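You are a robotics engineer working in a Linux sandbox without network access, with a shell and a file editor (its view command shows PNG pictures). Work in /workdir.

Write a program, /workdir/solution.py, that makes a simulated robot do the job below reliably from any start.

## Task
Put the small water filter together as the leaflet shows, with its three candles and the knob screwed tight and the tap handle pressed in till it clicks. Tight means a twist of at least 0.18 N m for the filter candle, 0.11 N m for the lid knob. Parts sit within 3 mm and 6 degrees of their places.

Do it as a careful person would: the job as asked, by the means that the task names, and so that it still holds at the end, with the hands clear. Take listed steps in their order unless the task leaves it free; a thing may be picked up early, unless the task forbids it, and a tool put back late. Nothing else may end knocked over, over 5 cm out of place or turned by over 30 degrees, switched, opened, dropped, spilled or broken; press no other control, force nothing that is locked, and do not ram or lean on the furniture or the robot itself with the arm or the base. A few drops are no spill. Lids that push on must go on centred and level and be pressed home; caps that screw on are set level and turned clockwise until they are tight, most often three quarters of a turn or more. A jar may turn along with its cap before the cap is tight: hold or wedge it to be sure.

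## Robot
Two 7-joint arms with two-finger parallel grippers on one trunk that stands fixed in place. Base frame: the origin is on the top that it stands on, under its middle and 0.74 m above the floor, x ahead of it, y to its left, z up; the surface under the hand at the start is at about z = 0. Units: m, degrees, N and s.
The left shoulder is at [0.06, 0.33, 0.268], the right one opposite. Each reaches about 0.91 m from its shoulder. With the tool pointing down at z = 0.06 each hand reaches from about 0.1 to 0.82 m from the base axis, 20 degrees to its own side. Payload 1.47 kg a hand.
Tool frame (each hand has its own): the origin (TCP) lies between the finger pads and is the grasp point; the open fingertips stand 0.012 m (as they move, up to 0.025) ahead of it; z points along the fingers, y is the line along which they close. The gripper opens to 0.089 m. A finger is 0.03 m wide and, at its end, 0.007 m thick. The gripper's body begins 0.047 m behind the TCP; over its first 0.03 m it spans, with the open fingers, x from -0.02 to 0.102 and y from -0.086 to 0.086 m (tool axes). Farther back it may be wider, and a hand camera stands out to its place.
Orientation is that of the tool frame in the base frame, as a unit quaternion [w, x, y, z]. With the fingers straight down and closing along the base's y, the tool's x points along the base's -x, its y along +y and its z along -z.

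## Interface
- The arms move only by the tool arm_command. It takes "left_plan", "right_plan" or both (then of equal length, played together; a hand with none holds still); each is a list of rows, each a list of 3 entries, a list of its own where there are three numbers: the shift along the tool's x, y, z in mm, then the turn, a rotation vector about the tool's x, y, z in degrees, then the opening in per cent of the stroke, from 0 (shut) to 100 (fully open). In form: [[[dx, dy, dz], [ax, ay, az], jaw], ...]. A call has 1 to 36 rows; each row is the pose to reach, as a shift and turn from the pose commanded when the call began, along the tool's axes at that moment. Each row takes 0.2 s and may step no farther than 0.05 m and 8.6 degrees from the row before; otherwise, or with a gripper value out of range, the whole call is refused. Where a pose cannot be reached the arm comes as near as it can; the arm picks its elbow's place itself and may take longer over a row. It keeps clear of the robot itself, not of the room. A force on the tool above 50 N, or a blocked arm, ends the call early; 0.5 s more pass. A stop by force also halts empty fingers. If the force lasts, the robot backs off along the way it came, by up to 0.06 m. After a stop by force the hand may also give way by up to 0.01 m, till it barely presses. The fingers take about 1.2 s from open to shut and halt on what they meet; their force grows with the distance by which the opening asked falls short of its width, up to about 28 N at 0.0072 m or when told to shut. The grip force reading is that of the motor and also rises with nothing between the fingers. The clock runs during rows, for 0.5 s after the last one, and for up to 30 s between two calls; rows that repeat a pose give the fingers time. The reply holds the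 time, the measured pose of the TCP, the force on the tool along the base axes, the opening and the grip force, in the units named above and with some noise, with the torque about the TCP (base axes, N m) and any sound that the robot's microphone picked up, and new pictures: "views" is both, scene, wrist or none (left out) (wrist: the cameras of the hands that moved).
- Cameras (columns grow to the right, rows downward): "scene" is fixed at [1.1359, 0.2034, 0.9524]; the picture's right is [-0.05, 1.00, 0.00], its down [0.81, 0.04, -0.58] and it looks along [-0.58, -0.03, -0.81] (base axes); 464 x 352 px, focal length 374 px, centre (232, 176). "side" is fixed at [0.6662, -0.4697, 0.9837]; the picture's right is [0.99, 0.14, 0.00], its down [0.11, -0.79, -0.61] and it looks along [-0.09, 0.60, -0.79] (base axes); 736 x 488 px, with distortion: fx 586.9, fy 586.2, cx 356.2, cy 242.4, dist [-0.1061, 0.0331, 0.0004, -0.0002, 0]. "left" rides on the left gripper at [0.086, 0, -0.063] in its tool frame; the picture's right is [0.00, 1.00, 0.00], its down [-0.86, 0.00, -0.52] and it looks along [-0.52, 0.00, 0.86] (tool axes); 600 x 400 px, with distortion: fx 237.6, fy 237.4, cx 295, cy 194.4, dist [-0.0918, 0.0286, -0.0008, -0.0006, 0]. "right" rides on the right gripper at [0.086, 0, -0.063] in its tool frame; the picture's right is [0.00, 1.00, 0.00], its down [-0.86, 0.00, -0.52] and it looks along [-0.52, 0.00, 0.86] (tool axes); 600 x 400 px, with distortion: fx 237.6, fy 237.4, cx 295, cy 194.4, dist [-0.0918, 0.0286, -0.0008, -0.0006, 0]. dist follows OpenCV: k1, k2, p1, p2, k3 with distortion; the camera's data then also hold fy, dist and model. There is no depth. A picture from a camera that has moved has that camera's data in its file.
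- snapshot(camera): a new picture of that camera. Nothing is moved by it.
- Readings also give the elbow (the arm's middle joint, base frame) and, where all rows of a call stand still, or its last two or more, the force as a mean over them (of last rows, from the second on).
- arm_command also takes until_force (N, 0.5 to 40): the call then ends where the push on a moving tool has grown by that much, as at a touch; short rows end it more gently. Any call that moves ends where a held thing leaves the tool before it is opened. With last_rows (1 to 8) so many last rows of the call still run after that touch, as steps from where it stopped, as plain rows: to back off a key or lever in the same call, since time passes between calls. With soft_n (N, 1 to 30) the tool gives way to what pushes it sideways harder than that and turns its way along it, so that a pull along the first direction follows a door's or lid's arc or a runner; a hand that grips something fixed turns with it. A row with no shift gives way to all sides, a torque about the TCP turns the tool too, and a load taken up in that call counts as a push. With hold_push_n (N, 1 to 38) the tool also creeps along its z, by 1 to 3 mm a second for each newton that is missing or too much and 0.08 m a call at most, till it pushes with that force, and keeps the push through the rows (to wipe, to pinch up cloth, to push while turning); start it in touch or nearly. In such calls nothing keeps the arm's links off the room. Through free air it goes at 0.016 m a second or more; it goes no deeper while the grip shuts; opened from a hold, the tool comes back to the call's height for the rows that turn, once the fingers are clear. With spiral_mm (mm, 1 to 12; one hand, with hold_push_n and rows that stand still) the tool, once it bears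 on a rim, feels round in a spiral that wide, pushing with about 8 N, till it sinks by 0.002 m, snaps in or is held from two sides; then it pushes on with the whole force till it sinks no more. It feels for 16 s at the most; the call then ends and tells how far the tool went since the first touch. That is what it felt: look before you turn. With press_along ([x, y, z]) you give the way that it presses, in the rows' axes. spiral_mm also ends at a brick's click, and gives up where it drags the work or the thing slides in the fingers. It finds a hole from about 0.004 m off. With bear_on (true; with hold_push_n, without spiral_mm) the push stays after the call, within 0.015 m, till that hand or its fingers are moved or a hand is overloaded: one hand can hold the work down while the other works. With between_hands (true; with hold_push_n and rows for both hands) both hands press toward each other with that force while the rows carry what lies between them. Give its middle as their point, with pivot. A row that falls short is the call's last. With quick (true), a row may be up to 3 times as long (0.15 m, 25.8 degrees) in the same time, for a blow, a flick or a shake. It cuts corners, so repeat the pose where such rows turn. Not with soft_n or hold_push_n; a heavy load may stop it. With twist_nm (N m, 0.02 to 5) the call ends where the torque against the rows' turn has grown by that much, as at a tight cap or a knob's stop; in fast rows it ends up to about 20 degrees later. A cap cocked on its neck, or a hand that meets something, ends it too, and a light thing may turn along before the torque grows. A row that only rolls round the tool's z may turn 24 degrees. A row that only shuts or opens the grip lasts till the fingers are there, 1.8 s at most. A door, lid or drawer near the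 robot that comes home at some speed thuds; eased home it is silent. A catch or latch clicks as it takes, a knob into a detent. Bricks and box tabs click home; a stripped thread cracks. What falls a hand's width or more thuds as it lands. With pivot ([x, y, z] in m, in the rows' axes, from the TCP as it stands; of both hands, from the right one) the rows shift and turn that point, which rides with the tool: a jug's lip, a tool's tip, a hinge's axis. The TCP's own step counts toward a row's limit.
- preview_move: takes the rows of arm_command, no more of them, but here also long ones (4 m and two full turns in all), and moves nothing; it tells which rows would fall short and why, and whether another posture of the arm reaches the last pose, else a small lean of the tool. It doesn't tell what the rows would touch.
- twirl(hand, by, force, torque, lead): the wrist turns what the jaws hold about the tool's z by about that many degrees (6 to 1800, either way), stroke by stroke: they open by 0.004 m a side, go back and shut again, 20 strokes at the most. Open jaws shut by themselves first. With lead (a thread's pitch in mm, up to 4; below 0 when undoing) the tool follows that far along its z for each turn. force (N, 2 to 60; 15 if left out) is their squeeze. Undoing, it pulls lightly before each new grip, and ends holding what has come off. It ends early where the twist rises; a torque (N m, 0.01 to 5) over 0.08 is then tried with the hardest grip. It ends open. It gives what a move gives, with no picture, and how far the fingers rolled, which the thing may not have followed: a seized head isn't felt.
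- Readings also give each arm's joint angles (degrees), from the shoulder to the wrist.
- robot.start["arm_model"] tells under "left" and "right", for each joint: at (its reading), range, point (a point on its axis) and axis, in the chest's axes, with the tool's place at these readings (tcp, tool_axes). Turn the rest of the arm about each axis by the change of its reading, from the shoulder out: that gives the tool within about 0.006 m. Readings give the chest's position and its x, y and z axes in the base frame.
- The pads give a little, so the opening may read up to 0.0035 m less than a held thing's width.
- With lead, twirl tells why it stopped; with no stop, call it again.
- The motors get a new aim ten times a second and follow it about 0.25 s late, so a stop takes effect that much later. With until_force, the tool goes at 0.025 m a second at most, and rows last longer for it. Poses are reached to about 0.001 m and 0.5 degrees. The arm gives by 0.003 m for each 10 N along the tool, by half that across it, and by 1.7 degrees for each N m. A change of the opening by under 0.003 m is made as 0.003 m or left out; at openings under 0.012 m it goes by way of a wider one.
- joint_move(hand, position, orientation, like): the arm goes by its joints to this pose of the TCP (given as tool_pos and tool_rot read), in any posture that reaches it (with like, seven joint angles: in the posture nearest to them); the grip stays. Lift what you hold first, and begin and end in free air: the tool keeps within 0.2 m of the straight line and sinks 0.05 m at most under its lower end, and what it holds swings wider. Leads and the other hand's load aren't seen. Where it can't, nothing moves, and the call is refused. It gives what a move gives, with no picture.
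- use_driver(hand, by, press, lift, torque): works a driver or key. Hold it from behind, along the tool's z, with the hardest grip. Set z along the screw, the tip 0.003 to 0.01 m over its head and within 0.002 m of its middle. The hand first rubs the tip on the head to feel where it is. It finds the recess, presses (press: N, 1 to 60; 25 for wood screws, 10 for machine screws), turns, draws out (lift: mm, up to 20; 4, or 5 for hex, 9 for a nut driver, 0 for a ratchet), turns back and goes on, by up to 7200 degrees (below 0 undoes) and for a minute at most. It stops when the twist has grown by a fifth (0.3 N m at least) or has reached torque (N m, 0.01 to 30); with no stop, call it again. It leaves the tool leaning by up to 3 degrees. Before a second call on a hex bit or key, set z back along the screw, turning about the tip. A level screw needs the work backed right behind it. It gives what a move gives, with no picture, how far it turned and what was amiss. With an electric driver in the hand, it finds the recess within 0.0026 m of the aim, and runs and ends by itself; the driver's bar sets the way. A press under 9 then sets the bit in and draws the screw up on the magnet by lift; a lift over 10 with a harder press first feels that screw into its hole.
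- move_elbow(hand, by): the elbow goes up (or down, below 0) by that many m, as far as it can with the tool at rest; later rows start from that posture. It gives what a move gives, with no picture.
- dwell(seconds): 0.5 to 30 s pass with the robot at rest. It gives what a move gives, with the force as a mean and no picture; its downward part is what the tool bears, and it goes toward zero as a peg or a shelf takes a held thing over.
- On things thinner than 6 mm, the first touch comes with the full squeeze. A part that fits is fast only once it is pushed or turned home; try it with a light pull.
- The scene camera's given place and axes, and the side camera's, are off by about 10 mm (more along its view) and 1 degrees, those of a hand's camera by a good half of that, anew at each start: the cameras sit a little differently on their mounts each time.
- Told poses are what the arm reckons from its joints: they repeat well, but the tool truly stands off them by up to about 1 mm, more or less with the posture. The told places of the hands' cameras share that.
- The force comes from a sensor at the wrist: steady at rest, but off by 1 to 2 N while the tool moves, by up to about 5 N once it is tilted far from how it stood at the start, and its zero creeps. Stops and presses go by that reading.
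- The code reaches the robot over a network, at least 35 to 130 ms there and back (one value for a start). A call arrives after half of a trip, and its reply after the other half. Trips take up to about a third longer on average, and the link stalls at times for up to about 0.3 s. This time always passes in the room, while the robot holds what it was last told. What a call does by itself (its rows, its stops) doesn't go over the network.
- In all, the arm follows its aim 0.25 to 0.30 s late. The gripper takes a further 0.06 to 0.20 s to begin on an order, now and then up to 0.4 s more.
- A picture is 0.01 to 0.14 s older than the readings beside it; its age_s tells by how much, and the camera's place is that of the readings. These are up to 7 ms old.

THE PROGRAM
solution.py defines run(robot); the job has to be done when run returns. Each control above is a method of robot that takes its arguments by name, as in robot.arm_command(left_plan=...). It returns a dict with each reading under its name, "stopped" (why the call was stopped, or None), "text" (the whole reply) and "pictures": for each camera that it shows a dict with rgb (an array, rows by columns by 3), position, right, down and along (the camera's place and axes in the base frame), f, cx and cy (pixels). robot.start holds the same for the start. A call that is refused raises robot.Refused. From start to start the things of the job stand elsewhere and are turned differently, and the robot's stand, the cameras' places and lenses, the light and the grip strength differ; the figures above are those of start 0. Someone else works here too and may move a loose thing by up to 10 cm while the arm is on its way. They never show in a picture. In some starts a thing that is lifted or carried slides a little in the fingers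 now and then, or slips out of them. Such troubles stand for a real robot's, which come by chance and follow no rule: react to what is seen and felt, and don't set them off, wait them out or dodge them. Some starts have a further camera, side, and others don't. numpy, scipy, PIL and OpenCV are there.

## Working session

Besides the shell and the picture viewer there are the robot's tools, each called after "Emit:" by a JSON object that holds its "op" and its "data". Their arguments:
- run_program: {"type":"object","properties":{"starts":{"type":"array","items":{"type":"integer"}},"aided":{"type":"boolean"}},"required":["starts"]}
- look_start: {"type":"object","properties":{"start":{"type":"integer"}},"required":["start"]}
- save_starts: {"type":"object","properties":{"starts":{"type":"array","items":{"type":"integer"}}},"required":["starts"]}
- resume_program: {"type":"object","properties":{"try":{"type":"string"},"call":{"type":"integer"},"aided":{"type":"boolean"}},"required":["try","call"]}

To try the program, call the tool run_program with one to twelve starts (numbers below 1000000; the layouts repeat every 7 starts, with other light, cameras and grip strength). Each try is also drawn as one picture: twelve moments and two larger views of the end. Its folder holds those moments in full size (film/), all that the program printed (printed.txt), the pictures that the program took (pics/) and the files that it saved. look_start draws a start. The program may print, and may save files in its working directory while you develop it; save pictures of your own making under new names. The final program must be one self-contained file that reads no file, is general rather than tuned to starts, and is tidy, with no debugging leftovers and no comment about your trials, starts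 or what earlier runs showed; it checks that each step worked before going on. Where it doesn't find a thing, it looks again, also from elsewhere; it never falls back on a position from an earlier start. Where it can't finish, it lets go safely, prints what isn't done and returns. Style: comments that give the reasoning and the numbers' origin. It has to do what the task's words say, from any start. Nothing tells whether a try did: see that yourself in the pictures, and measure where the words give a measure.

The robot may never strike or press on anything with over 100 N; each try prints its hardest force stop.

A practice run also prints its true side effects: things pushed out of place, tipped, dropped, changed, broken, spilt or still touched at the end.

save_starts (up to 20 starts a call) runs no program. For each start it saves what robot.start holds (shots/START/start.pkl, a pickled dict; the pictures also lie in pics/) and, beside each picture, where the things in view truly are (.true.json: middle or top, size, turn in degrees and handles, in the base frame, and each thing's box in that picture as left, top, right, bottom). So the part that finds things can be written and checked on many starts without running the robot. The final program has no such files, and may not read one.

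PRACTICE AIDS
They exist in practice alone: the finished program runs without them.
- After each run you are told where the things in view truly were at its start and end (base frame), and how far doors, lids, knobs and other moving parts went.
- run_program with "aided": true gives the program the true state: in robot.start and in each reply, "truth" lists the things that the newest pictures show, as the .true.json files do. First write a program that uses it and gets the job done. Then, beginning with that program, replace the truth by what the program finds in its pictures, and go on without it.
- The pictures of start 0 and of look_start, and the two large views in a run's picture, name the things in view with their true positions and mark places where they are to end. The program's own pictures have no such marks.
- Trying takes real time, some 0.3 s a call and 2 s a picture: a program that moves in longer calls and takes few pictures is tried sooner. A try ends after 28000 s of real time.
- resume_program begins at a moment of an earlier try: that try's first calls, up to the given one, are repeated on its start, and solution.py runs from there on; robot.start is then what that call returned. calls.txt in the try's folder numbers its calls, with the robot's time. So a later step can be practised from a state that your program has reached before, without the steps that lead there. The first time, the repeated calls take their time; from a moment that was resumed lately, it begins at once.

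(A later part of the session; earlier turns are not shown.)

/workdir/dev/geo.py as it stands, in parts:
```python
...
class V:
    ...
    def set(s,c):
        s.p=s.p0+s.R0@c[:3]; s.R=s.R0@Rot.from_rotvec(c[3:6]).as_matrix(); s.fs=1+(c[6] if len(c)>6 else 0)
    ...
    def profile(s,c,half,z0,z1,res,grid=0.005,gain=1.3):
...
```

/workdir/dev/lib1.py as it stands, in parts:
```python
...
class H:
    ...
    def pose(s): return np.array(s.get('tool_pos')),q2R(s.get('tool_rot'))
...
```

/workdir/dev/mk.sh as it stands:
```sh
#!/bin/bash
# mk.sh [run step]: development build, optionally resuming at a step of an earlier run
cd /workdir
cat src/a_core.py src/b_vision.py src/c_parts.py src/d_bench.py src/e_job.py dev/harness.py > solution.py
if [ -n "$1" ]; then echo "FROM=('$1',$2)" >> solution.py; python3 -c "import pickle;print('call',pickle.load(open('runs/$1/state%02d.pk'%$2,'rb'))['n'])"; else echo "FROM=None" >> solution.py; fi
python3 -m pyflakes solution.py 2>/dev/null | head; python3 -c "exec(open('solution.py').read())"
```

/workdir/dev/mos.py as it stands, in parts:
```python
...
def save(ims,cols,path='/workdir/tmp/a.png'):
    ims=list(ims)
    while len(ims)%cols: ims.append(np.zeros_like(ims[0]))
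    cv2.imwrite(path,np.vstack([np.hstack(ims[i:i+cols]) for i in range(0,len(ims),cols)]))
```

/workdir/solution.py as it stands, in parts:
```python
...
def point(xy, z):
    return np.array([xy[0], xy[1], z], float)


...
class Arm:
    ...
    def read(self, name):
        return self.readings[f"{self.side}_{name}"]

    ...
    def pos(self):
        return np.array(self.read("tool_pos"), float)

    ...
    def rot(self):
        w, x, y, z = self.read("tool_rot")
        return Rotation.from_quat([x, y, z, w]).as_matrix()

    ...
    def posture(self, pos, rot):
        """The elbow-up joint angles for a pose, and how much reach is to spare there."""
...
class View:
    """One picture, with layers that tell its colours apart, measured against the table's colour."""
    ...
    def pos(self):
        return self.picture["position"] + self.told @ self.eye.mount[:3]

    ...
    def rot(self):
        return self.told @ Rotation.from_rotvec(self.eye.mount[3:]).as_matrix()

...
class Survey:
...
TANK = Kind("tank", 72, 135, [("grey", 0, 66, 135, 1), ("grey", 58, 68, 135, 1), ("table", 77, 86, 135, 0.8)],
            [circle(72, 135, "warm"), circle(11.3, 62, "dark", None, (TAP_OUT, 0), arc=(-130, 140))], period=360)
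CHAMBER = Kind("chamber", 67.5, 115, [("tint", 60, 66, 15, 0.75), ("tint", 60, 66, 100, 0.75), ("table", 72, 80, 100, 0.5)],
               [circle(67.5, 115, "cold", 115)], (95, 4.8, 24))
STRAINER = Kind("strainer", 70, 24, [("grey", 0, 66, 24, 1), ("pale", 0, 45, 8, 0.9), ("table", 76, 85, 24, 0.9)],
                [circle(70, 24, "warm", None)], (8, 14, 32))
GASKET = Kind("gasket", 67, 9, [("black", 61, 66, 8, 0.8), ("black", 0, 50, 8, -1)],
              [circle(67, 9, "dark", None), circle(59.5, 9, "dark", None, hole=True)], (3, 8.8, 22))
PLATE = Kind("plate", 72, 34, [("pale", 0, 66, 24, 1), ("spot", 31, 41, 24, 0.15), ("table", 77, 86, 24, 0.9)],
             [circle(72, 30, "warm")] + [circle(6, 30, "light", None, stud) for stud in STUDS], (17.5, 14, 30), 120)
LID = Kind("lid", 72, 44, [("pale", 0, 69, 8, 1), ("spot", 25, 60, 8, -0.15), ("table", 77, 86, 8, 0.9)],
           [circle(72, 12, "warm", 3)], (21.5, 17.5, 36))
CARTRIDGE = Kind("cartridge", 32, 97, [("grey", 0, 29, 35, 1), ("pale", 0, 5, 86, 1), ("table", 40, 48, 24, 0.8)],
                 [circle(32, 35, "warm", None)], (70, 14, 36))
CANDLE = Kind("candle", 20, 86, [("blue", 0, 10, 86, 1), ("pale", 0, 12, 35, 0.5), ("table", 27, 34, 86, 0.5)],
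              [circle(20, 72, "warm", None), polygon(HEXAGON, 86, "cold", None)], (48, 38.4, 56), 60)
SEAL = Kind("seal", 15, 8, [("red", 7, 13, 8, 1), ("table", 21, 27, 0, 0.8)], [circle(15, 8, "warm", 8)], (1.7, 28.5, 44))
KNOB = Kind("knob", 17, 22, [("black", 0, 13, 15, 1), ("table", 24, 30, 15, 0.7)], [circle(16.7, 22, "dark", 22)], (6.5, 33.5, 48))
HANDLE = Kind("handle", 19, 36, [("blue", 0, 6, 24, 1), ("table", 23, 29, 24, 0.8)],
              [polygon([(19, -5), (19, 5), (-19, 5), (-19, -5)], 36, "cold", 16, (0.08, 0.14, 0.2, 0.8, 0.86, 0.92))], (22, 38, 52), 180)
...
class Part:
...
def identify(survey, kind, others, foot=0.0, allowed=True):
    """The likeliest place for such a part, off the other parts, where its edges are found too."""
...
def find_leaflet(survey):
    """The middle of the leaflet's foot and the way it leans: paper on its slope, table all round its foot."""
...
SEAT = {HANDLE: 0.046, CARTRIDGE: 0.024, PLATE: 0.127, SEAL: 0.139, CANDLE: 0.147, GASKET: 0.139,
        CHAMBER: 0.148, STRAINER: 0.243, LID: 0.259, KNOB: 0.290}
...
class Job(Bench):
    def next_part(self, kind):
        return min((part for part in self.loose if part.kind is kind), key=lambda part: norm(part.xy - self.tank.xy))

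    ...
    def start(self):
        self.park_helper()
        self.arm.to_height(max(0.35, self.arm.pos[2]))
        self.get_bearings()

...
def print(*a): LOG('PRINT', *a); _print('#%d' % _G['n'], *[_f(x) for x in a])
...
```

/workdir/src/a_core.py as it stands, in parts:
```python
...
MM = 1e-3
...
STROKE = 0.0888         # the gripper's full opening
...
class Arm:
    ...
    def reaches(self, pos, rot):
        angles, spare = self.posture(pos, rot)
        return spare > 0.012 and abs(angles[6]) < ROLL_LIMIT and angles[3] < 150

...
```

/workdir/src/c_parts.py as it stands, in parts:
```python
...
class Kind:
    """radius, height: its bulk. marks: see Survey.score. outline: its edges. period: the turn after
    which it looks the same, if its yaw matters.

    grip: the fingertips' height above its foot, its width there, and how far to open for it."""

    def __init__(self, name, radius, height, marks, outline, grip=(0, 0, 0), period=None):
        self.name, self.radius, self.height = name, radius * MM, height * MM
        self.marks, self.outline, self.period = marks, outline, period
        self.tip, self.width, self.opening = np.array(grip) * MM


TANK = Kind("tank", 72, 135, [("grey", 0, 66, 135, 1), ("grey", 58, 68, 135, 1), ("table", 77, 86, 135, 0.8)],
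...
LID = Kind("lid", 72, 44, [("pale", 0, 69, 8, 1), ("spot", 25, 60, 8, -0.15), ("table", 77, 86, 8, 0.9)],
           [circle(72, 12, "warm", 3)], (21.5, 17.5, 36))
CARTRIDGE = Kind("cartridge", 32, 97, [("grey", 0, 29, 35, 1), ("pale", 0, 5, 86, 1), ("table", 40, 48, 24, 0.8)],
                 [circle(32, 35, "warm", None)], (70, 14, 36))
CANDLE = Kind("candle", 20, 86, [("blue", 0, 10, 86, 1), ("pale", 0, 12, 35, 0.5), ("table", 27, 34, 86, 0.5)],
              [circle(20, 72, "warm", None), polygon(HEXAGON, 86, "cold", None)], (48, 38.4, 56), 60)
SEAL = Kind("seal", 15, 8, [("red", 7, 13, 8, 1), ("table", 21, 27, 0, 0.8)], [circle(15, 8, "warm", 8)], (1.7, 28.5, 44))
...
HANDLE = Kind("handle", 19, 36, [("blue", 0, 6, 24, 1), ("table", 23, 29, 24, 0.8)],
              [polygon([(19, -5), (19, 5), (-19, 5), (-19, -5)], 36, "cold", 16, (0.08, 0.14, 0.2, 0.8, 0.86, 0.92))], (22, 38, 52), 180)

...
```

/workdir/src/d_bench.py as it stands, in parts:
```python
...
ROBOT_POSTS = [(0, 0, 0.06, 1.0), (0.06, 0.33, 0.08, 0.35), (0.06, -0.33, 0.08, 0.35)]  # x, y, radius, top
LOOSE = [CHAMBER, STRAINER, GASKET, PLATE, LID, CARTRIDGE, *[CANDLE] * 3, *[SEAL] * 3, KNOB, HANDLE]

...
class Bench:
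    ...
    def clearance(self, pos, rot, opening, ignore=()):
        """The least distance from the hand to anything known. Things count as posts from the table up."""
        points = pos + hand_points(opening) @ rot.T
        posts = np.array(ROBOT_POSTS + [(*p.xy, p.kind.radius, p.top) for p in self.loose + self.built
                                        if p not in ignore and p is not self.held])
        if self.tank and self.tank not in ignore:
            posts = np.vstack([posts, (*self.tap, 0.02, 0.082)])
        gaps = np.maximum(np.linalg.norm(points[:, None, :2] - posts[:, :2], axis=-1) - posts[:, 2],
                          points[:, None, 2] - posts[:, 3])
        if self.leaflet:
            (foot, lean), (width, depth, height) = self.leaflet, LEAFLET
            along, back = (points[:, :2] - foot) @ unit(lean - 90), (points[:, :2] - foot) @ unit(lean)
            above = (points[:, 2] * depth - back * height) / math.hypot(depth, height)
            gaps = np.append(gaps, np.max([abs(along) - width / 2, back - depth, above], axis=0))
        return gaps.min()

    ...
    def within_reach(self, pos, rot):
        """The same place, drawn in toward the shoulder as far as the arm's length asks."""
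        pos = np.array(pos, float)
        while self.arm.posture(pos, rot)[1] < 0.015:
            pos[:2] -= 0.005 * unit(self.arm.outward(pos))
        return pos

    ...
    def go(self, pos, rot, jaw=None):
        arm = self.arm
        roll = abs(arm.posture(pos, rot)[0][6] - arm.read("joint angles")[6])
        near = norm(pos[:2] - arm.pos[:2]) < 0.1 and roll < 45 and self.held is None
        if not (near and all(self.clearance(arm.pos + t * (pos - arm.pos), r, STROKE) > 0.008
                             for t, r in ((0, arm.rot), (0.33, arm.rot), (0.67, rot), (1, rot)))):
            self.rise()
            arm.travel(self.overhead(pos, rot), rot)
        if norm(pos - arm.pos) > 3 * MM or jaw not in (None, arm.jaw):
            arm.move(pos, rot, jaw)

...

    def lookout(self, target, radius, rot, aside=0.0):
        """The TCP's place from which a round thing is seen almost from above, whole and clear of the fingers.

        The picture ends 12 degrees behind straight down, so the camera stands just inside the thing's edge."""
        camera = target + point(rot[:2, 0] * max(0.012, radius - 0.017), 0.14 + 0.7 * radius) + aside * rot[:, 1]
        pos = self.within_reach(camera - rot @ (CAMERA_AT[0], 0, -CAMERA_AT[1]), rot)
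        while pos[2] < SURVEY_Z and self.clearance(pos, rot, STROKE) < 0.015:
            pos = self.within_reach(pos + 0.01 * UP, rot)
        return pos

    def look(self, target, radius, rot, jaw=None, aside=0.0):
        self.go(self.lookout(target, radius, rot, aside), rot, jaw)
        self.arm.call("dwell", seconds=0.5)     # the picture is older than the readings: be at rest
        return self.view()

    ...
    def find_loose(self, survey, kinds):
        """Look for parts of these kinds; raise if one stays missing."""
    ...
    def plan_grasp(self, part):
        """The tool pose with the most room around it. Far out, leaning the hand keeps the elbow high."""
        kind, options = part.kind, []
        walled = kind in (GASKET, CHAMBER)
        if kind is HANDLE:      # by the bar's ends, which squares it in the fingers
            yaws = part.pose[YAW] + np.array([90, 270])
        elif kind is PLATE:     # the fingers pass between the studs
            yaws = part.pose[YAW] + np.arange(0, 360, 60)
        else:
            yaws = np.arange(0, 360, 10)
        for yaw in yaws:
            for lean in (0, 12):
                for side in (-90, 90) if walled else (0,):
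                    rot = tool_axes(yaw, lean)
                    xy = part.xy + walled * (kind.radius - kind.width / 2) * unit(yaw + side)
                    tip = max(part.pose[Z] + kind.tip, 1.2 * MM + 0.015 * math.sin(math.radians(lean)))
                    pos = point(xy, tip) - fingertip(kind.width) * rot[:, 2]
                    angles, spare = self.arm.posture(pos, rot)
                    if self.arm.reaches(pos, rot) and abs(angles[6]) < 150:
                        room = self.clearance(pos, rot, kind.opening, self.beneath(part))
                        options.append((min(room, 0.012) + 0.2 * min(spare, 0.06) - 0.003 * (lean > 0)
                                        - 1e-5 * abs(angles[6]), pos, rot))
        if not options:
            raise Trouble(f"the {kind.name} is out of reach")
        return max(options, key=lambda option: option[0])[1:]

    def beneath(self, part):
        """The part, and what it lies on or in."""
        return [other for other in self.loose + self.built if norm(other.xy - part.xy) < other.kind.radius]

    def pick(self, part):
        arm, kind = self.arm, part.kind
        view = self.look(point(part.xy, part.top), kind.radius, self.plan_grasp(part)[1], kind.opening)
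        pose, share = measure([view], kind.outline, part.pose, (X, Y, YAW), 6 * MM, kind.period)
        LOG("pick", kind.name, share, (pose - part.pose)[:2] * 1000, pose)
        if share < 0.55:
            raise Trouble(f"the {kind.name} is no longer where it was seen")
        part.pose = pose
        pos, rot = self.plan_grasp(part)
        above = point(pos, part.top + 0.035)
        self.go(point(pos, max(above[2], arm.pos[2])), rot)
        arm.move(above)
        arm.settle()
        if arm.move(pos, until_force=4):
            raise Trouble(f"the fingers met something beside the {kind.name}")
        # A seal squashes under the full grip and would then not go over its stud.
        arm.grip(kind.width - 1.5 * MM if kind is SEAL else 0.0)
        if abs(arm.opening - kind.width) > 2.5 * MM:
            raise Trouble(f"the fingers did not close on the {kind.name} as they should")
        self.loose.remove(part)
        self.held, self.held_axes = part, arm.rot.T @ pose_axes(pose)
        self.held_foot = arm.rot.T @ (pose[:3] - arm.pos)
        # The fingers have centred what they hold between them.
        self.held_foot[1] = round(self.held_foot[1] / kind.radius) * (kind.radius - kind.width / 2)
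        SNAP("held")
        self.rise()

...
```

```bash
cd /workdir; python3 - <<'E'
s=open('src/d_bench.py').read()
s=s.replace("LOOSE = [CHAMBER, STRAINER, GASKET, PLATE, LID, CARTRIDGE,","LOOSE = [CHAMBER, GASKET, PLATE, LID, STRAINER, CARTRIDGE,")
s=s.replace("self.go(point(pos, max(above[2], arm.pos[2])), rot)","self.go(self.within_reach(point(pos, max(above[2], arm.pos[2])), rot), rot)")
open('src/d_bench.py','w').write(s)
E
dev/mk.sh; cat > dev/v4.py <<'E'
import glob,pickle,time,sys,types
exec(open('/workdir/solution.py').read()); print=_print
load=lambda f:pickle.load(open(f,'rb'))
cal=load('/workdir/dev/cal25.pkl')
for s in range(1,8):
    d=f'025_start{s}'; st=load(f'/workdir/shots/{s}/start.pkl'); job=Job(types.SimpleNamespace(start=st)); job.eye.table,job.eye.mount=cal[s]
    S=Survey([View(load(f'/workdir/runs/{d}/s{k}.pkl')['pic'],job.eye) for k in range(10)])
    job.leaflet=find_leaflet(S)[1:]; job.tank=identify(S,TANK,[]); job.built=[job.tank]; job.find_loose(S,LOOSE); out=[]
    for K in [HANDLE,CARTRIDGE,PLATE,SEAL,SEAL,SEAL,CANDLE,CANDLE,CANDLE,GASKET,CHAMBER,STRAINER,LID,KNOB]:
        p=job.next_part(K); pos,rot=job.plan_grasp(p); a,sp=job.arm.posture(pos,rot); lk=job.lookout(point(p.xy,p.top),K.radius,rot)
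        out.append('%s j7 %.0f%s c%.0f s%.0f j2 %.0f z%.0f'%(K.name[:4],a[6],' L' if rot[2,2]>-.99 else '',job.clearance(pos,rot,K.opening,job.beneath(p))*1000,sp*1000,a[1],lk[2]*1000)); job.loose.remove(p)
        if K in SEAT and K not in(HANDLE,): job.built.append(Part(K,[*job.tank.xy,SEAT[K],0,0,0]))
    print(s,' | '.join(out))
E
python3 dev/v4.py
```

```text
Traceback (most recent call last):
  File "/workdir/dev/v4.py", line 10, in <module>
    p=job.next_part(K); pos,rot=job.plan_grasp(p); a,sp=job.arm.posture(pos,rot); lk=job.lookout(point(p.xy,p.top),K.radius,rot)
                                ~~~~~~~~~~~~~~^^^
  File "<string>", line 786, in plan_grasp
Trouble: the strainer is out of reach
```

```bash
cd /workdir; python3 -c "
import pickle
s=pickle.load(open('shots/1/start.pkl','rb')); print(s['arm_model']['left']['range'])"; grep -n "grip" runs/021_start0/printed.txt | cut -c1-120 | head; cat runs/025_start1/printed.txt | head -10 | cut -c1-150
```

```text
[[-175.0, 175.0], [-116.0, 118.0], [-175.0, 175.0], [-3.0, 181.0], [-175.0, 175.0], [-95.0, 178.0], [-175.0, 175.0]]
2:#25 grip l [292.7 -45.2 119.8] y-120.0 e [ 0.2  0.5 -0.2] [ 0.   0.2 -0.3] F [0.2, -0.1, -0.1] M [0.03, 0.0, 0.02] o4.
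13:#52 stra grip l [175.4  11.7  33.5] y-60.0 e [-0.4 -0.1  0.5] [0.3 0.1 0.1] F [0.1, 0.1, -0.1] M [0.01, 0.02, 0.01] o
19:#76 grip l [750.6 163.4  46.5] y-13.5 e [ 0.  -0.4  0.2] [0.  0.1 0. ] F [0.4, 0.1, 0.0] M [-0.06, -0.02, 0.01] o17.5
27:#98 knob grip l [560.9 202.   30.9] y0.0 e [ 0.1 -0.8 -0.1] [-0.3  0.  -0.3] F [0.2, 0.3, 0.1] M [-0.03, 0.04, -0.01]
0 8.3 [0.4497 0.2994 0.3304] [3.0, -17.2, 1.3, 117.7, 0.4, 79.3, 154.1] 0.035
1 15.1 [0.5798 0.3598 0.3297] [-4.6, 8.4, 1.5, 90.0, -0.3, 81.6, -153.3] 0.056
2 17.4 [0.6403 0.3999 0.3297] [-5.7, 23.1, -1.7, 69.9, 0.7, 87.2, -77.4] 0.053
3 20.2 [0.6597 0.2999 0.3302] [3.3, 27.3, -0.6, 63.5, 0.3, 89.2, 22.6] 0.043
4 21.6 [0.599  0.0481 0.33  ] [27.6, 29.4, 0.0, 60.3, -0.2, 90.2, 7.8] 0.04
5 24.1 [0.5501 0.02   0.33  ] [30.7, 21.7, 2.1, 71.9, -0.8, 86.4, -77.2] 0.03
6 26.3 [ 0.3793 -0.1002  0.3306] [48.9, 11.6, 5.3, 85.8, -1.3, 82.6, -5.9] 0.04
7 29.3 [ 3.303e-01 -2.000e-04  3.302e-01] [49.5, -10.1, 1.1, 111.0, 0.2, 79.2, -119.4] 0.047
8 34.3 [0.2704 0.0201 0.3299] [53.6, -20.3, 1.9, 120.5, 0.4, 79.8, 95.0] 0.035
9 36.6 [0.3997 0.1493 0.3301] [26.5, -18.2, 1.2, 118.6, 0.6, 79.7, 127.3] 0.042
```

```bash
cd /workdir; sed -i 's/and angles\[3\] < 150/and angles[3] < 172/' src/a_core.py; dev/mk.sh; python3 dev/v4.py
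```

```text
1 hand j7 80 c10 s243 j2 19 z166 | cart j7 -3 c59 s129 j2 31 z196 | plat j7 -11 c46 s162 j2 32 z161 | seal j7 1 c20 s163 j2 33 z146 | seal j7 -4 c30 s118 j2 41 z96 | seal j7 -1 c36 s47 j2 55 z96 | cand j7 4 c29 s313 j2 4 z177 | cand j7 -2 c15 s69 j2 46 z177 | cand j7 4 L c106 s74 j2 45 z160 | gask j7 1 c53 s444 j2 -15 z337 | cham j7 -0 c122 s210 j2 14 z239 | stra j7 3 c28 s437 j2 -8 z330 | lid j7 5 L c91 s87 j2 45 z155 | knob j7 4 c89 s204 j2 27 z111
2 hand j7 79 c-5 s251 j2 18 z166 | cart j7 3 c55 s81 j2 41 z196 | plat j7 -11 c53 s163 j2 32 z161 | seal j7 2 c36 s83 j2 47 z116 | seal j7 3 c31 s124 j2 40 z96 | seal j7 -5 c17 s53 j2 54 z96 | cand j7 -3 c15 s296 j2 7 z177 | cand j7 -1 c46 s164 j2 28 z177 | cand j7 -5 L c85 s80 j2 44 z160 | gask j7 -8 c31 s463 j2 -19 z157 | cham j7 2 c105 s221 j2 12 z239 | stra j7 -4 c66 s465 j2 -14 z150 | lid j7 4 L c98 s71 j2 49 z155 | knob j7 4 c93 s206 j2 26 z111
3 hand j7 47 c14 s207 j2 24 z166 | cart j7 3 c52 s114 j2 34 z196 | plat j7 -13 c41 s182 j2 29 z161 | seal j7 -12 c15 s141 j2 37 z146 | seal j7 -2 c26 s75 j2 49 z116 | seal j7 11 c12 s100 j2 44 z106 | cand j7 -1 c34 s347 j2 -1 z177 | cand j7 -3 c65 s200 j2 22 z177 | cand j7 -3 c53 s63 j2 47 z177 | gask j7 1 c40 s390 j2 -5 z157 | cham j7 -0 c74 s135 j2 27 z239 | stra j7 2 c84 s385 j2 0 z150 | lid j7 2 L c141 s92 j2 44 z155 | knob j7 1 c30 s270 j2 17 z271
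4 hand j7 65 c1 s231 j2 21 z166 | cart j7 0 c30 s161 j2 26 z196 | plat j7 -12 c36 s166 j2 31 z161 | seal j7 3 c22 s165 j2 33 z196 | seal j7 0 c36 s46 j2 56 z116 | seal j7 3 L c17 s92 j2 46 z79 | cand j7 1 c25 s288 j2 8 z177 | cand j7 -3 c49 s62 j2 47 z177 | cand j7 -2 c121 s122 j2 35 z177 | gask j7 -3 c21 s370 j2 -1 z157 | cham j7 1 c91 s181 j2 19 z239 | stra j7 -3 c79 s363 j2 4 z150 | lid j7 3 L c101 s67 j2 49 z155 | knob j7 4 c56 s205 j2 27 z291
5 hand j7 51 c16 s240 j2 19 z166 | cart j7 4 c50 s111 j2 35 z196 | plat j7 -11 c53 s162 j2 32 z161 | seal j7 2 c32 s142 j2 37 z186 | seal j7 0 c18 s82 j2 48 z116 | seal j7 2 L c37 s90 j2 46 z79 | cand j7 3 c50 s383 j2 -8 z177 | cand j7 0 c48 s212 j2 20 z177 | cand j7 1 L c139 s92 j2 42 z160 | gask j7 -0 c80 s457 j2 -18 z337 | cham j7 3 c26 s194 j2 17 z239 | stra j7 3 c33 s451 j2 -11 z150 | lid j7 -5 L c97 s70 j2 49 z155 | knob j7 4 c75 s205 j2 27 z271
6 hand j7 67 c5 s267 j2 15 z166 | cart j7 0 c45 s221 j2 16 z196 | plat j7 -6 c38 s196 j2 27 z161 | seal j7 -4 c16 s200 j2 28 z166 | seal j7 4 c17 s73 j2 49 z116 | seal j7 -2 c15 s46 j2 56 z96 | cand j7 -3 c51 s315 j2 4 z177 | cand j7 -3 c27 s150 j2 30 z177 | cand j7 1 c152 s89 j2 42 z177 | gask j7 -13 c31 s459 j2 -18 z157 | cham j7 2 c24 s225 j2 12 z239 | stra j7 0 c48 s467 j2 -14 z150 | lid j7 -2 c104 s57 j2 51 z171 | knob j7 -1 c75 s232 j2 23 z111
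7 hand j7 40 c7 s260 j2 16 z166 | cart j7 -1 c32 s180 j2 22 z196 | plat j7 -10 c53 s163 j2 32 z161 | seal j7 2 c36 s143 j2 37 z196 | seal j7 3 c15 s84 j2 47 z106 | seal j7 -1 L c44 s100 j2 44 z79 | cand j7 -2 c28 s327 j2 2 z177 | cand j7 -1 c13 s85 j2 42 z177 | cand j7 3 c83 s124 j2 35 z177 | gask j7 20 c13 s410 j2 -8 z157 | cham j7 2 c81 s215 j2 13 z239 | stra j7 -1 c56 s386 j2 0 z150 | lid j7 4 L c103 s64 j2 50 z155 | knob j7 4 c47 s205 j2 27 z331
```

```bash
cd /workdir/dev; python3 - <<'E'
from geo import *; from mos import save
d='/workdir/runs/005_start0/'; out=pickle.load(open('cal0.pkl','rb')); ims=[]
for n in ['gripf100','gripf40']:
    v=V(d+n); v.set(out['R']); p=np.array(v.d['state']['left_tool_pos']); print(v.d['state']['left_opening'])
    v.p=v.p-[0,0,p[2]]; ims.append(v.profile(p,0.11,-0.04,0.11,0.0003,0.01,2.2))
save(ims,2)
E
ls -t /workdir/tmp | head -2
```

```text
0.0888
0.0352
a.png
b.png
```

View /workdir/tmp/a.png

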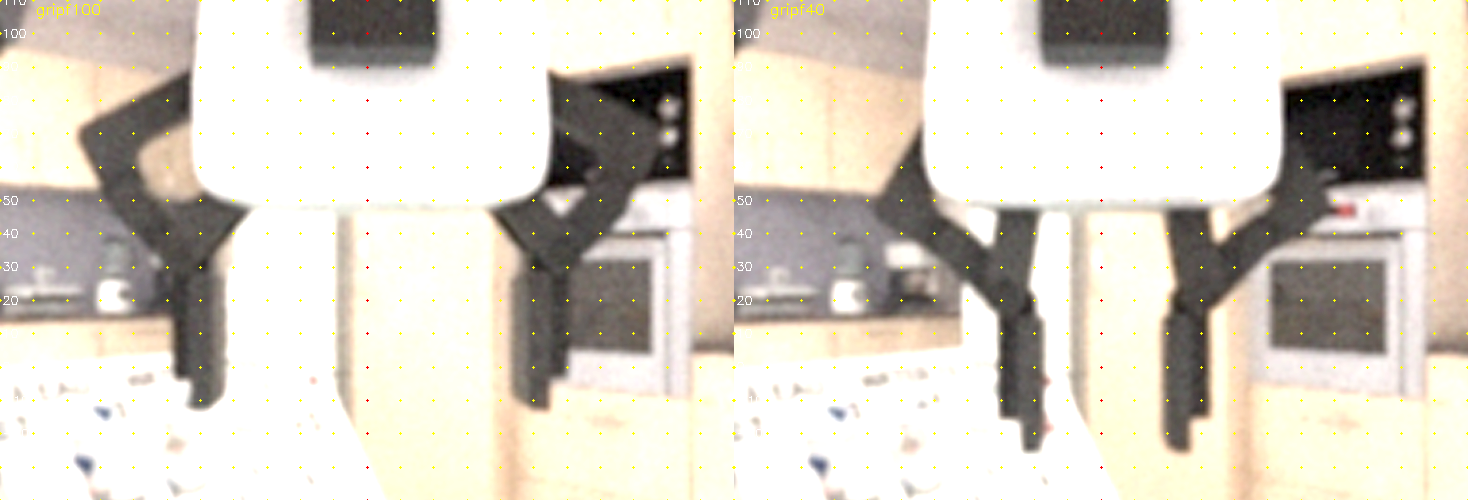

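```bash
cd /workdir; python3 - <<'E'
s=open('src/c_parts.py').read()
s=s.replace('''    grip: the fingertips' height above its foot, its width there, and how far to open for it."""

    def __init__(self, name, radius, height, marks, outline, grip=(0, 0, 0), period=None):
''','''    grip: the fingertips' height above its foot, its width there, and how far to open for it.
    neck: above which height it is how slim."""

    def __init__(self, name, radius, height, marks, outline, grip=(0, 0, 0), period=None, neck=None):
''')
s=s.replace('''        self.tip, self.width, self.opening = np.array(grip) * MM
''','''        self.tip, self.width, self.opening = np.array(grip) * MM
        self.posts = np.array([(radius, neck[0]), (neck[1], height)] if neck else [(radius, height)]) * MM
''')
s=s.replace("(21.5, 17.5, 36))","(21.5, 17.5, 36), neck=(17, 9))").replace("(70, 14, 36))","(70, 14, 36), neck=(35, 7))").replace("(48, 38.4, 56), 60)","(48, 38.4, 54), 60, (72, 14))").replace("(22, 38, 52), 180)","(25, 38, 47), 180)")
open('src/c_parts.py','w').write(s)
s=open('src/d_bench.py').read()
s=s.replace('''        posts = np.array(ROBOT_POSTS + [(*p.xy, p.kind.radius, p.top) for p in self.loose + self.built
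                                        if p not in ignore and p is not self.held])
''','''        posts = np.array(ROBOT_POSTS + [(*part.xy, radius, part.pose[Z] + top) for part in self.loose + self.built
                                        if part not in ignore for radius, top in part.kind.posts])
''')
s=s.replace("def lookout(self, target, radius, rot, aside=0.0):","def lookout(self, target, radius, rot, opening, aside=0.0):")
s=s.replace("self.clearance(pos, rot, STROKE) < 0.015:","self.clearance(pos, rot, opening) < 0.012:")
s=s.replace("self.go(self.lookout(target, radius, rot, aside), rot, jaw)","self.go(self.lookout(target, radius, rot, max(jaw or 0, self.arm.opening), aside), rot, jaw)")
s=s.replace("self.clearance(arm.pos + t * (pos - arm.pos), r, STROKE) > 0.008","self.clearance(arm.pos + t * (pos - arm.pos), r, arm.opening) > 0.006")
s=s.replace('''                        options.append((min(room, 0.012) + 0.2 * min(spare, 0.06) - 0.003 * (lean > 0)
                                        - 1e-5 * abs(angles[6]), pos, rot))
''','''                        lookout = self.lookout(point(part.xy, part.top), kind.radius, rot, kind.opening)
                        options.append((min(room, 0.015) + 0.2 * min(spare, 0.06) - 0.004 * (lean > 0)
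                                        - 0.02 * lookout[2] - 1e-5 * abs(angles[6]), pos, rot))
''')
open('src/d_bench.py','w').write(s)
E
sed -i 's/job.lookout(point(p.xy,p.top),K.radius,rot)/job.lookout(point(p.xy,p.top),K.radius,rot,K.opening)/' dev/v4.py; dev/mk.sh; time python3 dev/v4.py | cut -c1-420
```

```text
1 hand j7 80 c13 s243 j2 19 z176 | cart j7 -3 c62 s129 j2 31 z196 | plat j7 -11 c46 s162 j2 32 z161 | seal j7 1 c20 s163 j2 33 z96 | seal j7 -4 c39 s118 j2 41 z96 | seal j7 -1 c51 s47 j2 55 z96 | cand j7 4 c30 s313 j2 4 z177 | cand j7 -2 c16 s69 j2 46 z177 | cand j7 4 L c107 s74 j2 45 z160 | gask j7 1 c53 s444 j2 -15 z157 | cham j7 -0 c122 s210 j2 14 z239 | stra j7 3 c28 s437 j2 -8 z150 | lid j7 5 L c91 s87 j2 45 z15
2 hand j7 79 c-5 s251 j2 17 z176 | cart j7 3 c55 s81 j2 41 z196 | plat j7 -11 c54 s163 j2 32 z161 | seal j7 -8 c36 s83 j2 47 z96 | seal j7 3 c40 s124 j2 40 z96 | seal j7 -5 c27 s53 j2 54 z96 | cand j7 -3 c16 s296 j2 7 z177 | cand j7 -1 c46 s164 j2 28 z177 | cand j7 -5 L c101 s80 j2 44 z160 | gask j7 -8 c31 s463 j2 -19 z157 | cham j7 2 c105 s221 j2 12 z239 | stra j7 -4 c66 s465 j2 -14 z150 | lid j7 4 L c98 s71 j2 49 z
3 hand j7 47 c15 s207 j2 24 z176 | cart j7 3 c52 s114 j2 34 z196 | plat j7 -13 c41 s182 j2 29 z161 | seal j7 -12 c15 s141 j2 37 z96 | seal j7 -12 c30 s75 j2 49 z96 | seal j7 21 c16 s100 j2 44 z96 | cand j7 -1 c35 s347 j2 -1 z177 | cand j7 -3 c66 s200 j2 22 z177 | cand j7 -3 c58 s63 j2 47 z177 | gask j7 1 c40 s390 j2 -5 z157 | cham j7 -0 c74 s135 j2 27 z239 | stra j7 2 c84 s385 j2 0 z150 | lid j7 2 L c141 s92 j2 44 z1
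4 hand j7 65 c1 s231 j2 20 z176 | cart j7 0 c30 s161 j2 26 z196 | plat j7 -12 c36 s166 j2 31 z161 | seal j7 -37 c15 s165 j2 33 z126 | seal j7 0 c36 s46 j2 56 z96 | seal j7 3 L c20 s92 j2 46 z79 | cand j7 1 c26 s288 j2 8 z177 | cand j7 -3 c50 s62 j2 47 z177 | cand j7 -2 c121 s122 j2 35 z177 | gask j7 -3 c21 s370 j2 -1 z157 | cham j7 1 c91 s181 j2 19 z239 | stra j7 -3 c79 s363 j2 4 z150 | lid j7 3 L c101 s67 j2 49 z155
5 hand j7 51 c16 s240 j2 19 z176 | cart j7 4 c56 s111 j2 35 z196 | plat j7 -11 c54 s162 j2 32 z161 | seal j7 2 c32 s142 j2 37 z96 | seal j7 -30 c23 s82 j2 48 z96 | seal j7 2 L c37 s90 j2 46 z79 | cand j7 3 c51 s383 j2 -8 z177 | cand j7 0 c54 s212 j2 20 z177 | cand j7 1 L c140 s92 j2 42 z160 | gask j7 -0 c80 s457 j2 -18 z157 | cham j7 3 c26 s194 j2 17 z239 | stra j7 3 c33 s451 j2 -11 z150 | lid j7 -5 L c97 s70 j2 49 z
6 hand j7 67 c10 s267 j2 15 z176 | cart j7 0 c46 s221 j2 16 z196 | plat j7 -6 c38 s196 j2 27 z161 | seal j7 -14 c20 s200 j2 28 z96 | seal j7 -6 c18 s73 j2 49 z96 | seal j7 -2 c17 s46 j2 56 z96 | cand j7 -3 c52 s315 j2 4 z177 | cand j7 -3 c27 s150 j2 30 z177 | cand j7 1 c153 s89 j2 42 z177 | gask j7 -13 c31 s459 j2 -18 z157 | cham j7 2 c24 s225 j2 12 z239 | stra j7 0 c48 s467 j2 -14 z150 | lid j7 -2 c104 s57 j2 51 z17
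7 hand j7 40 c10 s260 j2 16 z176 | cart j7 -1 c32 s180 j2 22 z196 | plat j7 -10 c53 s163 j2 32 z161 | seal j7 22 c39 s143 j2 37 z96 | seal j7 43 c25 s84 j2 47 z96 | seal j7 -1 c59 s44 j2 56 z96 | cand j7 -2 c29 s327 j2 2 z177 | cand j7 -11 c19 s85 j2 42 z177 | cand j7 3 c84 s124 j2 35 z177 | gask j7 20 c16 s369 j2 -1 z157 | cham j7 2 c81 s215 j2 13 z239 | stra j7 -1 c56 s386 j2 0 z150 | lid j7 4 L c103 s64 j2 50 z155
real	1m24.663s
user	1m25.222s
sys	0m2.328s
```

Emit:
{"op": "run_program", "data": {"starts": [1,2], "aided": true}}

```text
start 1: the program ran to its end; ended at 588 s after 448 calls; force stops 0; side effects: filter2 candle2 is still touched; picture: runs/026_start1/film.png
truly, at the start (base frame, m): small filter tank middle [0.424, 0.05, 0.068], turned 65.0 degrees; mineral cartridge middle [0.633, 0.467, 0.049], turned 148.0 degrees; candle plate middle [0.619, 0.286, 0.017], turned 135.0 degrees; candle seal middle [0.648, -0.002, 0.004], turned 18.0 degrees; candle seal middle [0.584, 0.133, 0.004], turned -44.0 degrees; candle seal middle [0.604, 0.065, 0.004], turned 164.0 degrees; large gasket middle [0.137, 0.055, 0.029], turned -43.0 degrees; upper chamber middle [0.296, -0.12, 0.058], turned -11.0 degrees; strainer middle [0.137, 0.055, 0.012], turned -43.0 degrees; small filter lid middle [0.729, 0.157, 0.022], turned -135.0 degrees; tap handle middle [0.508, 0.162, 0.018], turned -30.0 degrees; filter candle middle [0.759, 0.415, 0.043], turned 119.0 degrees; filter candle middle [0.712, 0.356, 0.043], turned 112.0 degrees; filter candle middle [0.455, 0.23, 0.043], turned -42.0 degrees; lid knob middle [0.562, 0.202, 0.011], turned -45.0 degrees; water filter leaflet middle [0.405, 0.482, 0.133], turned 46.0 degrees
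truly, at the end (base frame, m): small filter tank middle [0.425, 0.052, 0.068], turned 63.0 degrees; mineral cartridge middle [0.401, 0.065, 0.073], turned 111.0 degrees; candle plate middle [0.4, 0.065, 0.144], turned 61.0 degrees; candle seal middle [0.401, 0.028, 0.143], turned -44.0 degrees; candle seal middle [0.431, 0.083, 0.143], turned 7.0 degrees; candle seal middle [0.369, 0.082, 0.154], turned -10.0 degrees; large gasket middle [0.137, 0.055, 0.029], turned -43.0 degrees; upper chamber middle [0.296, -0.12, 0.058], turned -11.0 degrees; strainer middle [0.137, 0.055, 0.012], turned -43.0 degrees; small filter lid middle [0.729, 0.157, 0.022], turned -135.0 degrees; tap handle middle [0.504, 0.011, 0.064], turned -118.0 degrees; filter candle middle [0.759, 0.415, 0.043], turned 119.0 degrees; filter candle middle [0.371, 0.083, 0.202], turned 103.0 degrees; filter candle middle [0.431, 0.083, 0.19], turned -43.0 degrees; lid knob middle [0.562, 0.202, 0.011], turned -45.0 degrees; water filter leaflet middle [0.405, 0.482, 0.133], turned 46.0 degrees
#447 candle 2: the candle does not go into its seat
EXC e {self.held.kind.name} does not go into its seat")
<run_path>.Trouble: the candle does not go into its seat

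During handling of the above exception, another exception occurred:

Traceback (most recent call last):
  File "solution.py", line 1206, in run
    try: _run(_Proxy(robot))
         ~~~~^^^^^^^^^^^^^^^
  File "solution.py", line 1143, in run
    job.recover()
    ~~~~~~~~~~~^^
  File "solution.py", line 1121, in recover
    raise RuntimeError("still holding")
RuntimeError: still holding

end at 448 588.4 real 890

start 2: the program ran to its end; ended at 700 s after 516 calls; force stops 0; side effects: filter2 candle3 is still touched; picture: runs/026_start2/film.png
truly, at the start (base frame, m): small filter tank middle [0.418, 0.039, 0.068], turned 50.0 degrees; mineral cartridge middle [0.671, 0.512, 0.049], turned 157.0 degrees; candle plate middle [0.619, 0.286, 0.017], turned 135.0 degrees; candle seal middle [0.667, 0.045, 0.004], turned 41.0 degrees; candle seal middle [0.602, -0.013, 0.004], turned -25.0 degrees; candle seal middle [0.612, 0.095, 0.004], turned 125.0 degrees; large gasket middle [0.163, 0.091, 0.029], turned -18.0 degrees; upper chamber middle [0.274, -0.117, 0.058], turned -38.0 degrees; strainer middle [0.163, 0.091, 0.012], turned -18.0 degrees; small filter lid middle [0.748, 0.156, 0.022], turned -136.0 degrees; tap handle middle [0.492, 0.141, 0.018], turned -34.0 degrees; filter candle middle [0.756, 0.392, 0.043], turned 128.0 degrees; filter candle middle [0.606, 0.437, 0.043], turned 122.0 degrees; filter candle middle [0.466, 0.204, 0.043], turned -74.0 degrees; lid knob middle [0.562, 0.202, 0.011], turned -45.0 degrees; water filter leaflet middle [0.383, 0.479, 0.133], turned 51.0 degrees
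truly, at the end (base frame, m): small filter tank middle [0.417, 0.041, 0.068], turned 50.0 degrees; mineral cartridge middle [0.395, 0.061, 0.073], turned 96.0 degrees; candle plate middle [0.396, 0.06, 0.144], turned 50.0 degrees; candle seal middle [0.391, 0.025, 0.143], turned -35.0 degrees; candle seal middle [0.431, 0.072, 0.152], turned 36.0 degrees; candle seal middle [0.369, 0.083, 0.143], turned -104.0 degrees; large gasket middle [0.163, 0.091, 0.029], turned -18.0 degrees; upper chamber middle [0.274, -0.117, 0.058], turned -38.0 degrees; strainer middle [0.163, 0.091, 0.012], turned -18.0 degrees; small filter lid middle [0.748, 0.156, 0.022], turned -136.0 degrees; tap handle middle [0.485, -0.016, 0.064], turned -130.0 degrees; filter candle middle [0.756, 0.392, 0.043], turned 128.0 degrees; filter candle middle [0.606, 0.437, 0.043], turned 122.0 degrees; filter candle middle [0.433, 0.077, 0.201], turned -68.0 degrees; lid knob middle [0.562, 0.202, 0.011], turned -45.0 degrees; water filter leaflet middle [0.383, 0.479, 0.133], turned 51.0 degrees
#255 seal 2: stopped in row 3 (left hand): the held thing left the tool
#328 seal 3: stopped in row 1 (left hand): the held thing left the tool
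#392 candle 1: the plate is not seen where it should be
#419 candle 1: the plate is not seen where it should be
#515 candle 1: the candle does not go into its seat
EXC e {self.held.kind.name} does not go into its seat")
<run_path>.Trouble: the candle does not go into its seat

During handling of the above exception, another exception occurred:

Traceback (most recent call last):
  File "solution.py", line 1206, in run
    try: _run(_Proxy(robot))
         ~~~~^^^^^^^^^^^^^^^
  File "solution.py", line 1143, in run
    job.recover()
    ~~~~~~~~~~~^^
  File "solution.py", line 1121, in recover
    raise RuntimeError("still holding")
RuntimeError: still holding

end at 516 699.5 real 935
```

```bash
cd /workdir; cut -c1-200 runs/026_start1/log.txt | head -95
```

```text
#0 t0 ===== 0 the first look round
#52 t90 ===== 1 the tap handle
#62 t104 check tank 1 [ 0.09 -0.19  0.  ] [335.1   0.    0. ]
#67 t110 check tap 1 [ 0.42 -0.45  0.  ] [335.1   0.    0. ]
#72 t119 pick handle 1 [0.39 0.33] [510.5 160.8   0.  149.8   0.    0. ]
#80 t126    TRUTH held handle off [-0.3   0.13 -0.  ] tool [-0.04 -0.32  0.  ] tilt 2 yaw -30
#85 t134    TRUTH over handle off [-0.62  0.96 -0.1 ] tool [-0.97 -0.61  0.1 ] tilt 2 yaw -115
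#86 t136 touch stopped in row 1 (left hand): UF [-0.1 -0.1 12.8]
#87 t137 pushed [-0.5 -0.2  9.1] [-1.3 -0.1 -0.4] [0.   0.09 0.01]
#90 t140 touch stopped in row 1 (left hand): UF [ 1.2  0.9 13.9]
#91 t141 pushed [-0.   0.3  9.6] [-1.8 -0.4  0.7] [-0.06  0.19  0.01]
#94 t144 touch stopped in row 1 (left hand): UF [-0.1  1.3  0.6]
#96 t146 ===== 2 the tap handle's click
#110 t167 press [506.9  12.3 107.5] [-0.8 -1.1  6.3] [0.3361, 0.092, 0.1599] [ 0.6 -0.2  0.5] 
#111 t168 press [507.2  12.2 107.1] [-0.8 -0.7  9.6] [0.3364, 0.0921, 0.1603] [ 1.5 -0.4  1.8] 
#112 t169 press [507.9  11.7 106.2] [-0.4 -1.6 15.7] [0.3372, 0.0917, 0.1613] [ 2.1 -0.7  3.7] 
#113 t170 press [508.3  11.5 105.5] [-0.9 -3.  20.7] [0.3378, 0.0911, 0.1629] [ 3.6 -0.7  5.2] 
#114 t171 press [508.6  11.3 104.5] [ 0.8 -2.6 25.7] [0.3386, 0.0906, 0.1639] [ 4.3 -1.   6.3] 
#115 t172 heard snap
#115 t172 press [509.5  10.2 103.1] [ 0.5 -3.9 29.5] [0.3393, 0.0905, 0.1649] [ 4.7 -0.7  7.4] snap
#121 t180 ===== 3 the cartridge
#131 t191 check tank 0.96 [ 0.79 -0.04  0.  ] [335.5   0.    0. ]
#136 t198 pick cartridge 1 [-0.21  0.16] [634.7 466.3   0.   11.1   0.    0. ]
#144 t206    TRUTH held cartridge off [-1.7 -0.2  0.5] tool [-1.7 -0.1 -0.5] tilt 0 yaw 148
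#151 t217    TRUTH over cartridge off [-1.5  1.  -0. ] tool [-1.8 -0.3 -0. ] tilt 0 yaw 113
#152 t219 touch stopped in row 1 (left hand): UF [ 1.1 -0.4  0.3]
#154 t221 ===== 4 the candle plate
#164 t233 check tank 0.94 [ 0.09 -0.1   0.  ] [335.5   0.    0. ]
#169 t240 pick plate 1 [-0.02 -0.13] [620.9 285.9   0.  104.9   0.    0. ]
#177 t247    TRUTH held plate off [-2.1  0.7  0. ] tool [-2.2 -0.1 -0. ] tilt 0 yaw 135
#184 t257    TRUTH over plate off [-0.3  2.6 -0.1] tool [-2.6  0.1  0.1] tilt 0 yaw 65
#185 t259 touch stopped in row 1 (left hand): UF [-1.3  0.1  2.1]
#196 t272 check plate 1 [ 2.5  1.4 -0.7] [35.6  0.2 -0.3]
#196 t272 ===== 5 seal 1
#199 t275 check plate 1 [-0.29 -0.2   0.  ] [35.5  0.2 -0.3]
#199 t275 check stud 1 [0.32 0.04 0.  ] [0. 0. 0.]
#204 t282 pick seal 1 [-0.2  -0.36] [585.4 131.5   0.  -43.4   0.    0. ]
#212 t289    TRUTH held seal off [-1.5  1.2 -0. ] tool [-1.8 -0.6  0. ] tilt 0 yaw -44
#219 t298    TRUTH over seal off [-1.4 -1.  -0.1] tool [-1.7  0.   0.1] tilt 1 yaw 12
#220 t300 seal [ 0.27 -0.5  -0.9 ]
#228 t310 seal pushed [ 0.59 -0.46  0.71]
#229 t311 ===== 6 seal 2
#234 t319 check plate 0.98 [ 0.63 -0.44  0.  ] [35.7  0.2 -0.3]
#234 t319 check stud 1 [-0.55  0.09  0.  ] [0. 0. 0.]
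#239 t327 pick seal 1 [-0.2  -0.16] [605.6  63.9   0.   18.6   0.    0. ]
#247 t334    TRUTH held seal off [-1.6  1.1 -0. ] tool [-1.9 -0.2  0. ] tilt 0 yaw 164
#254 t345    TRUTH over seal off [ 1.1 -0.1 -0.1] tool [-1.2  0.   0.1] tilt 0 yaw 5
#255 t346 seal [-0.2 -0.1 -3.2]
#263 t354 seal pushed [ 1.2 -0.2 18.9]
#264 t355 ===== 7 seal 3
#269 t361 check plate 0.98 [-0.12 -0.34  0.  ] [35.8  0.2 -0.3]
#269 t361 check stud 1 [-0.19 -0.68  0.  ] [0. 0. 0.]
#274 t367 pick seal 1 [-0.35 -0.07] [649.9  -3.1   0.   35.9   0.    0. ]
#282 t375    TRUTH held seal off [-2.1  0.8 -0. ] tool [-2.2  0.3  0. ] tilt 0 yaw 18
#290 t384    TRUTH over seal off [ 0.1  2.3 -0. ] tool [-2.3 -0.4  0. ] tilt 0 yaw -36
#291 t386 seal [ 0.4  -0.31 -0.6 ]
#299 t395 seal pushed [ 0.24 -0.42  0.51]
#300 t397 ===== 8 candle 1
#305 t403 check plate 1 [ 0.13 -0.51  0.  ] [35.9  0.2 -0.3]
#305 t403 check stud 1 [0.23 0.02 0.  ] [0. 0. 0.]
#310 t409 pick candle 1 [ 1.  -1.4] [457.4 228.9   0.   18.6   0.    0. ]
#318 t419    TRUTH held candle off [-2.3  1.3 -0. ] tool [-2.5 -0.8 -0. ] tilt 0 yaw -42
#325 t426    TRUTH over candle off [-2.7  1.  -0.6] tool [-2.7 -0.8  0.6] tilt 0 yaw -35
#326 t428 touch stopped in row 1 (left hand): UF [0.23 0.37 0.2 ]
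#334 t440 regrip 60 0.0239 [431.4  83.  251.3] [-0.11  0.12  0.  ]
#336 t446 stroke 300.4 None [432.8  85.1 249.8] [-3.   3.2 11.1] [0.06 0.19 0.04]
#341 t453 regrip 300.4 0.0239 [431.1  82.5 249.6] [-0.08  0.04 -0.01]
#343 t459 stroke 540.2 None [433.4  84.3 248. ] [-1.4  5.  10.1] [-0.21  0.17  0.02]
#348 t466 regrip 540.2 0.0239 [432.3  82.5 249. ] [-0.07  0.02 -0.01]
#350 t472 stroke 780 None [433.3  84.4 247.4] [-2.4  4.7 12. ] [-0.12  0.34  0.04]
#355 t479 regrip 780 0.0239 [431.4  82.5 247.6] [-0.06  0.03 -0.01]
#357 t484 stroke 1020 None [432.8  83.7 246.7] [-2.5  5.2 12.4] [0.04 0.3  0.02]
#362 t491 regrip 1020 0.0239 [431.8  83.4 246.3] [-0.05  0.03 -0.01]
#365 t501 stroke 1083 stopped in row 27 (left hand): the torque grew by the amount asked [433.   82.3 245.9] [-2.7  1.   1.5] [-0.06  0.15 -0.07]
#366 t502 tighten 50.16 [-4.3  2.2 10.7] [0.12 0.18 0.12]
#367 t502 tighten 48.67 [-4.6  3.4 15.3] [0.12 0.39 0.18]
#368 t503 tighten 46.52 [-5.3  2.4 18. ] [0.13 0.4  0.31]
#370 t506 ===== 9 candle 2
#375 t514 check plate 0.75 [0.5 3.2 0. ] [31.1  0.2 -0.3]
#375 t514 check stud 0.86 [ 0.55 -0.33  0.  ] [0. 0. 0.]
#380 t522 pick candle 0.7 [ 0.74 -0.49] [714.2 355.2   0.   35.    0.    0. ]
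#388 t531    TRUTH held candle off [-2.2  0.5  0. ] tool [-2.2 -0.5 -0. ] tilt 0 yaw 112
#396 t540    TRUTH over candle off [-2.4  0.2  0.2] tool [-2.4  0.1 -0.2] tilt 0 yaw 104
#397 t541 touch stopped in row 1 (left hand): UF [ 0.3 -0.2 15.3]
#398 t543 pushed [ 0.3 -0.4 14.2] [-1.4  1.5  5.1] [0.04 0.19 0.01]
#401 t545 touch stopped in row 1 (left hand): UF [0.2 2.  7.2]
#402 t546 pushed [0.6 1.7 7.2] [-1.5  1.6  5.8] [0.06 0.2  0.  ]
#405 t549 touch stopped in row 1 (left hand): UF [-0.6  0.7  7.1]
#406 t550 pushed [-0.3  0.8  7.1] [-1.1  1.3  4.8] [-0.03  0.2  -0.01]
#409 t553 touch stopped in row 1 (left hand): UF [-1.1  0.1  7.1]
#410 t554 pushed [-1.   0.1  7. ] [-1.1  1.7  4.4] [-0.02  0.11  0.01]
#413 t556 touch stopped in row 1 (left hand): UF [-0.7 -0.9  6.8]
#414 t558 pushed [-0.7 -0.9  6.8] [-0.9  1.1  4.5] [0.04 0.16 0.01]
#417 t560 touch stopped in row 1 (left hand): UF [ 0.3 -0.8  6.7]
#418 t561 pushed [ 0.3 -0.9  6.6] [-1.   1.4  4.8] [ 0.07  0.16 -0.01]
```

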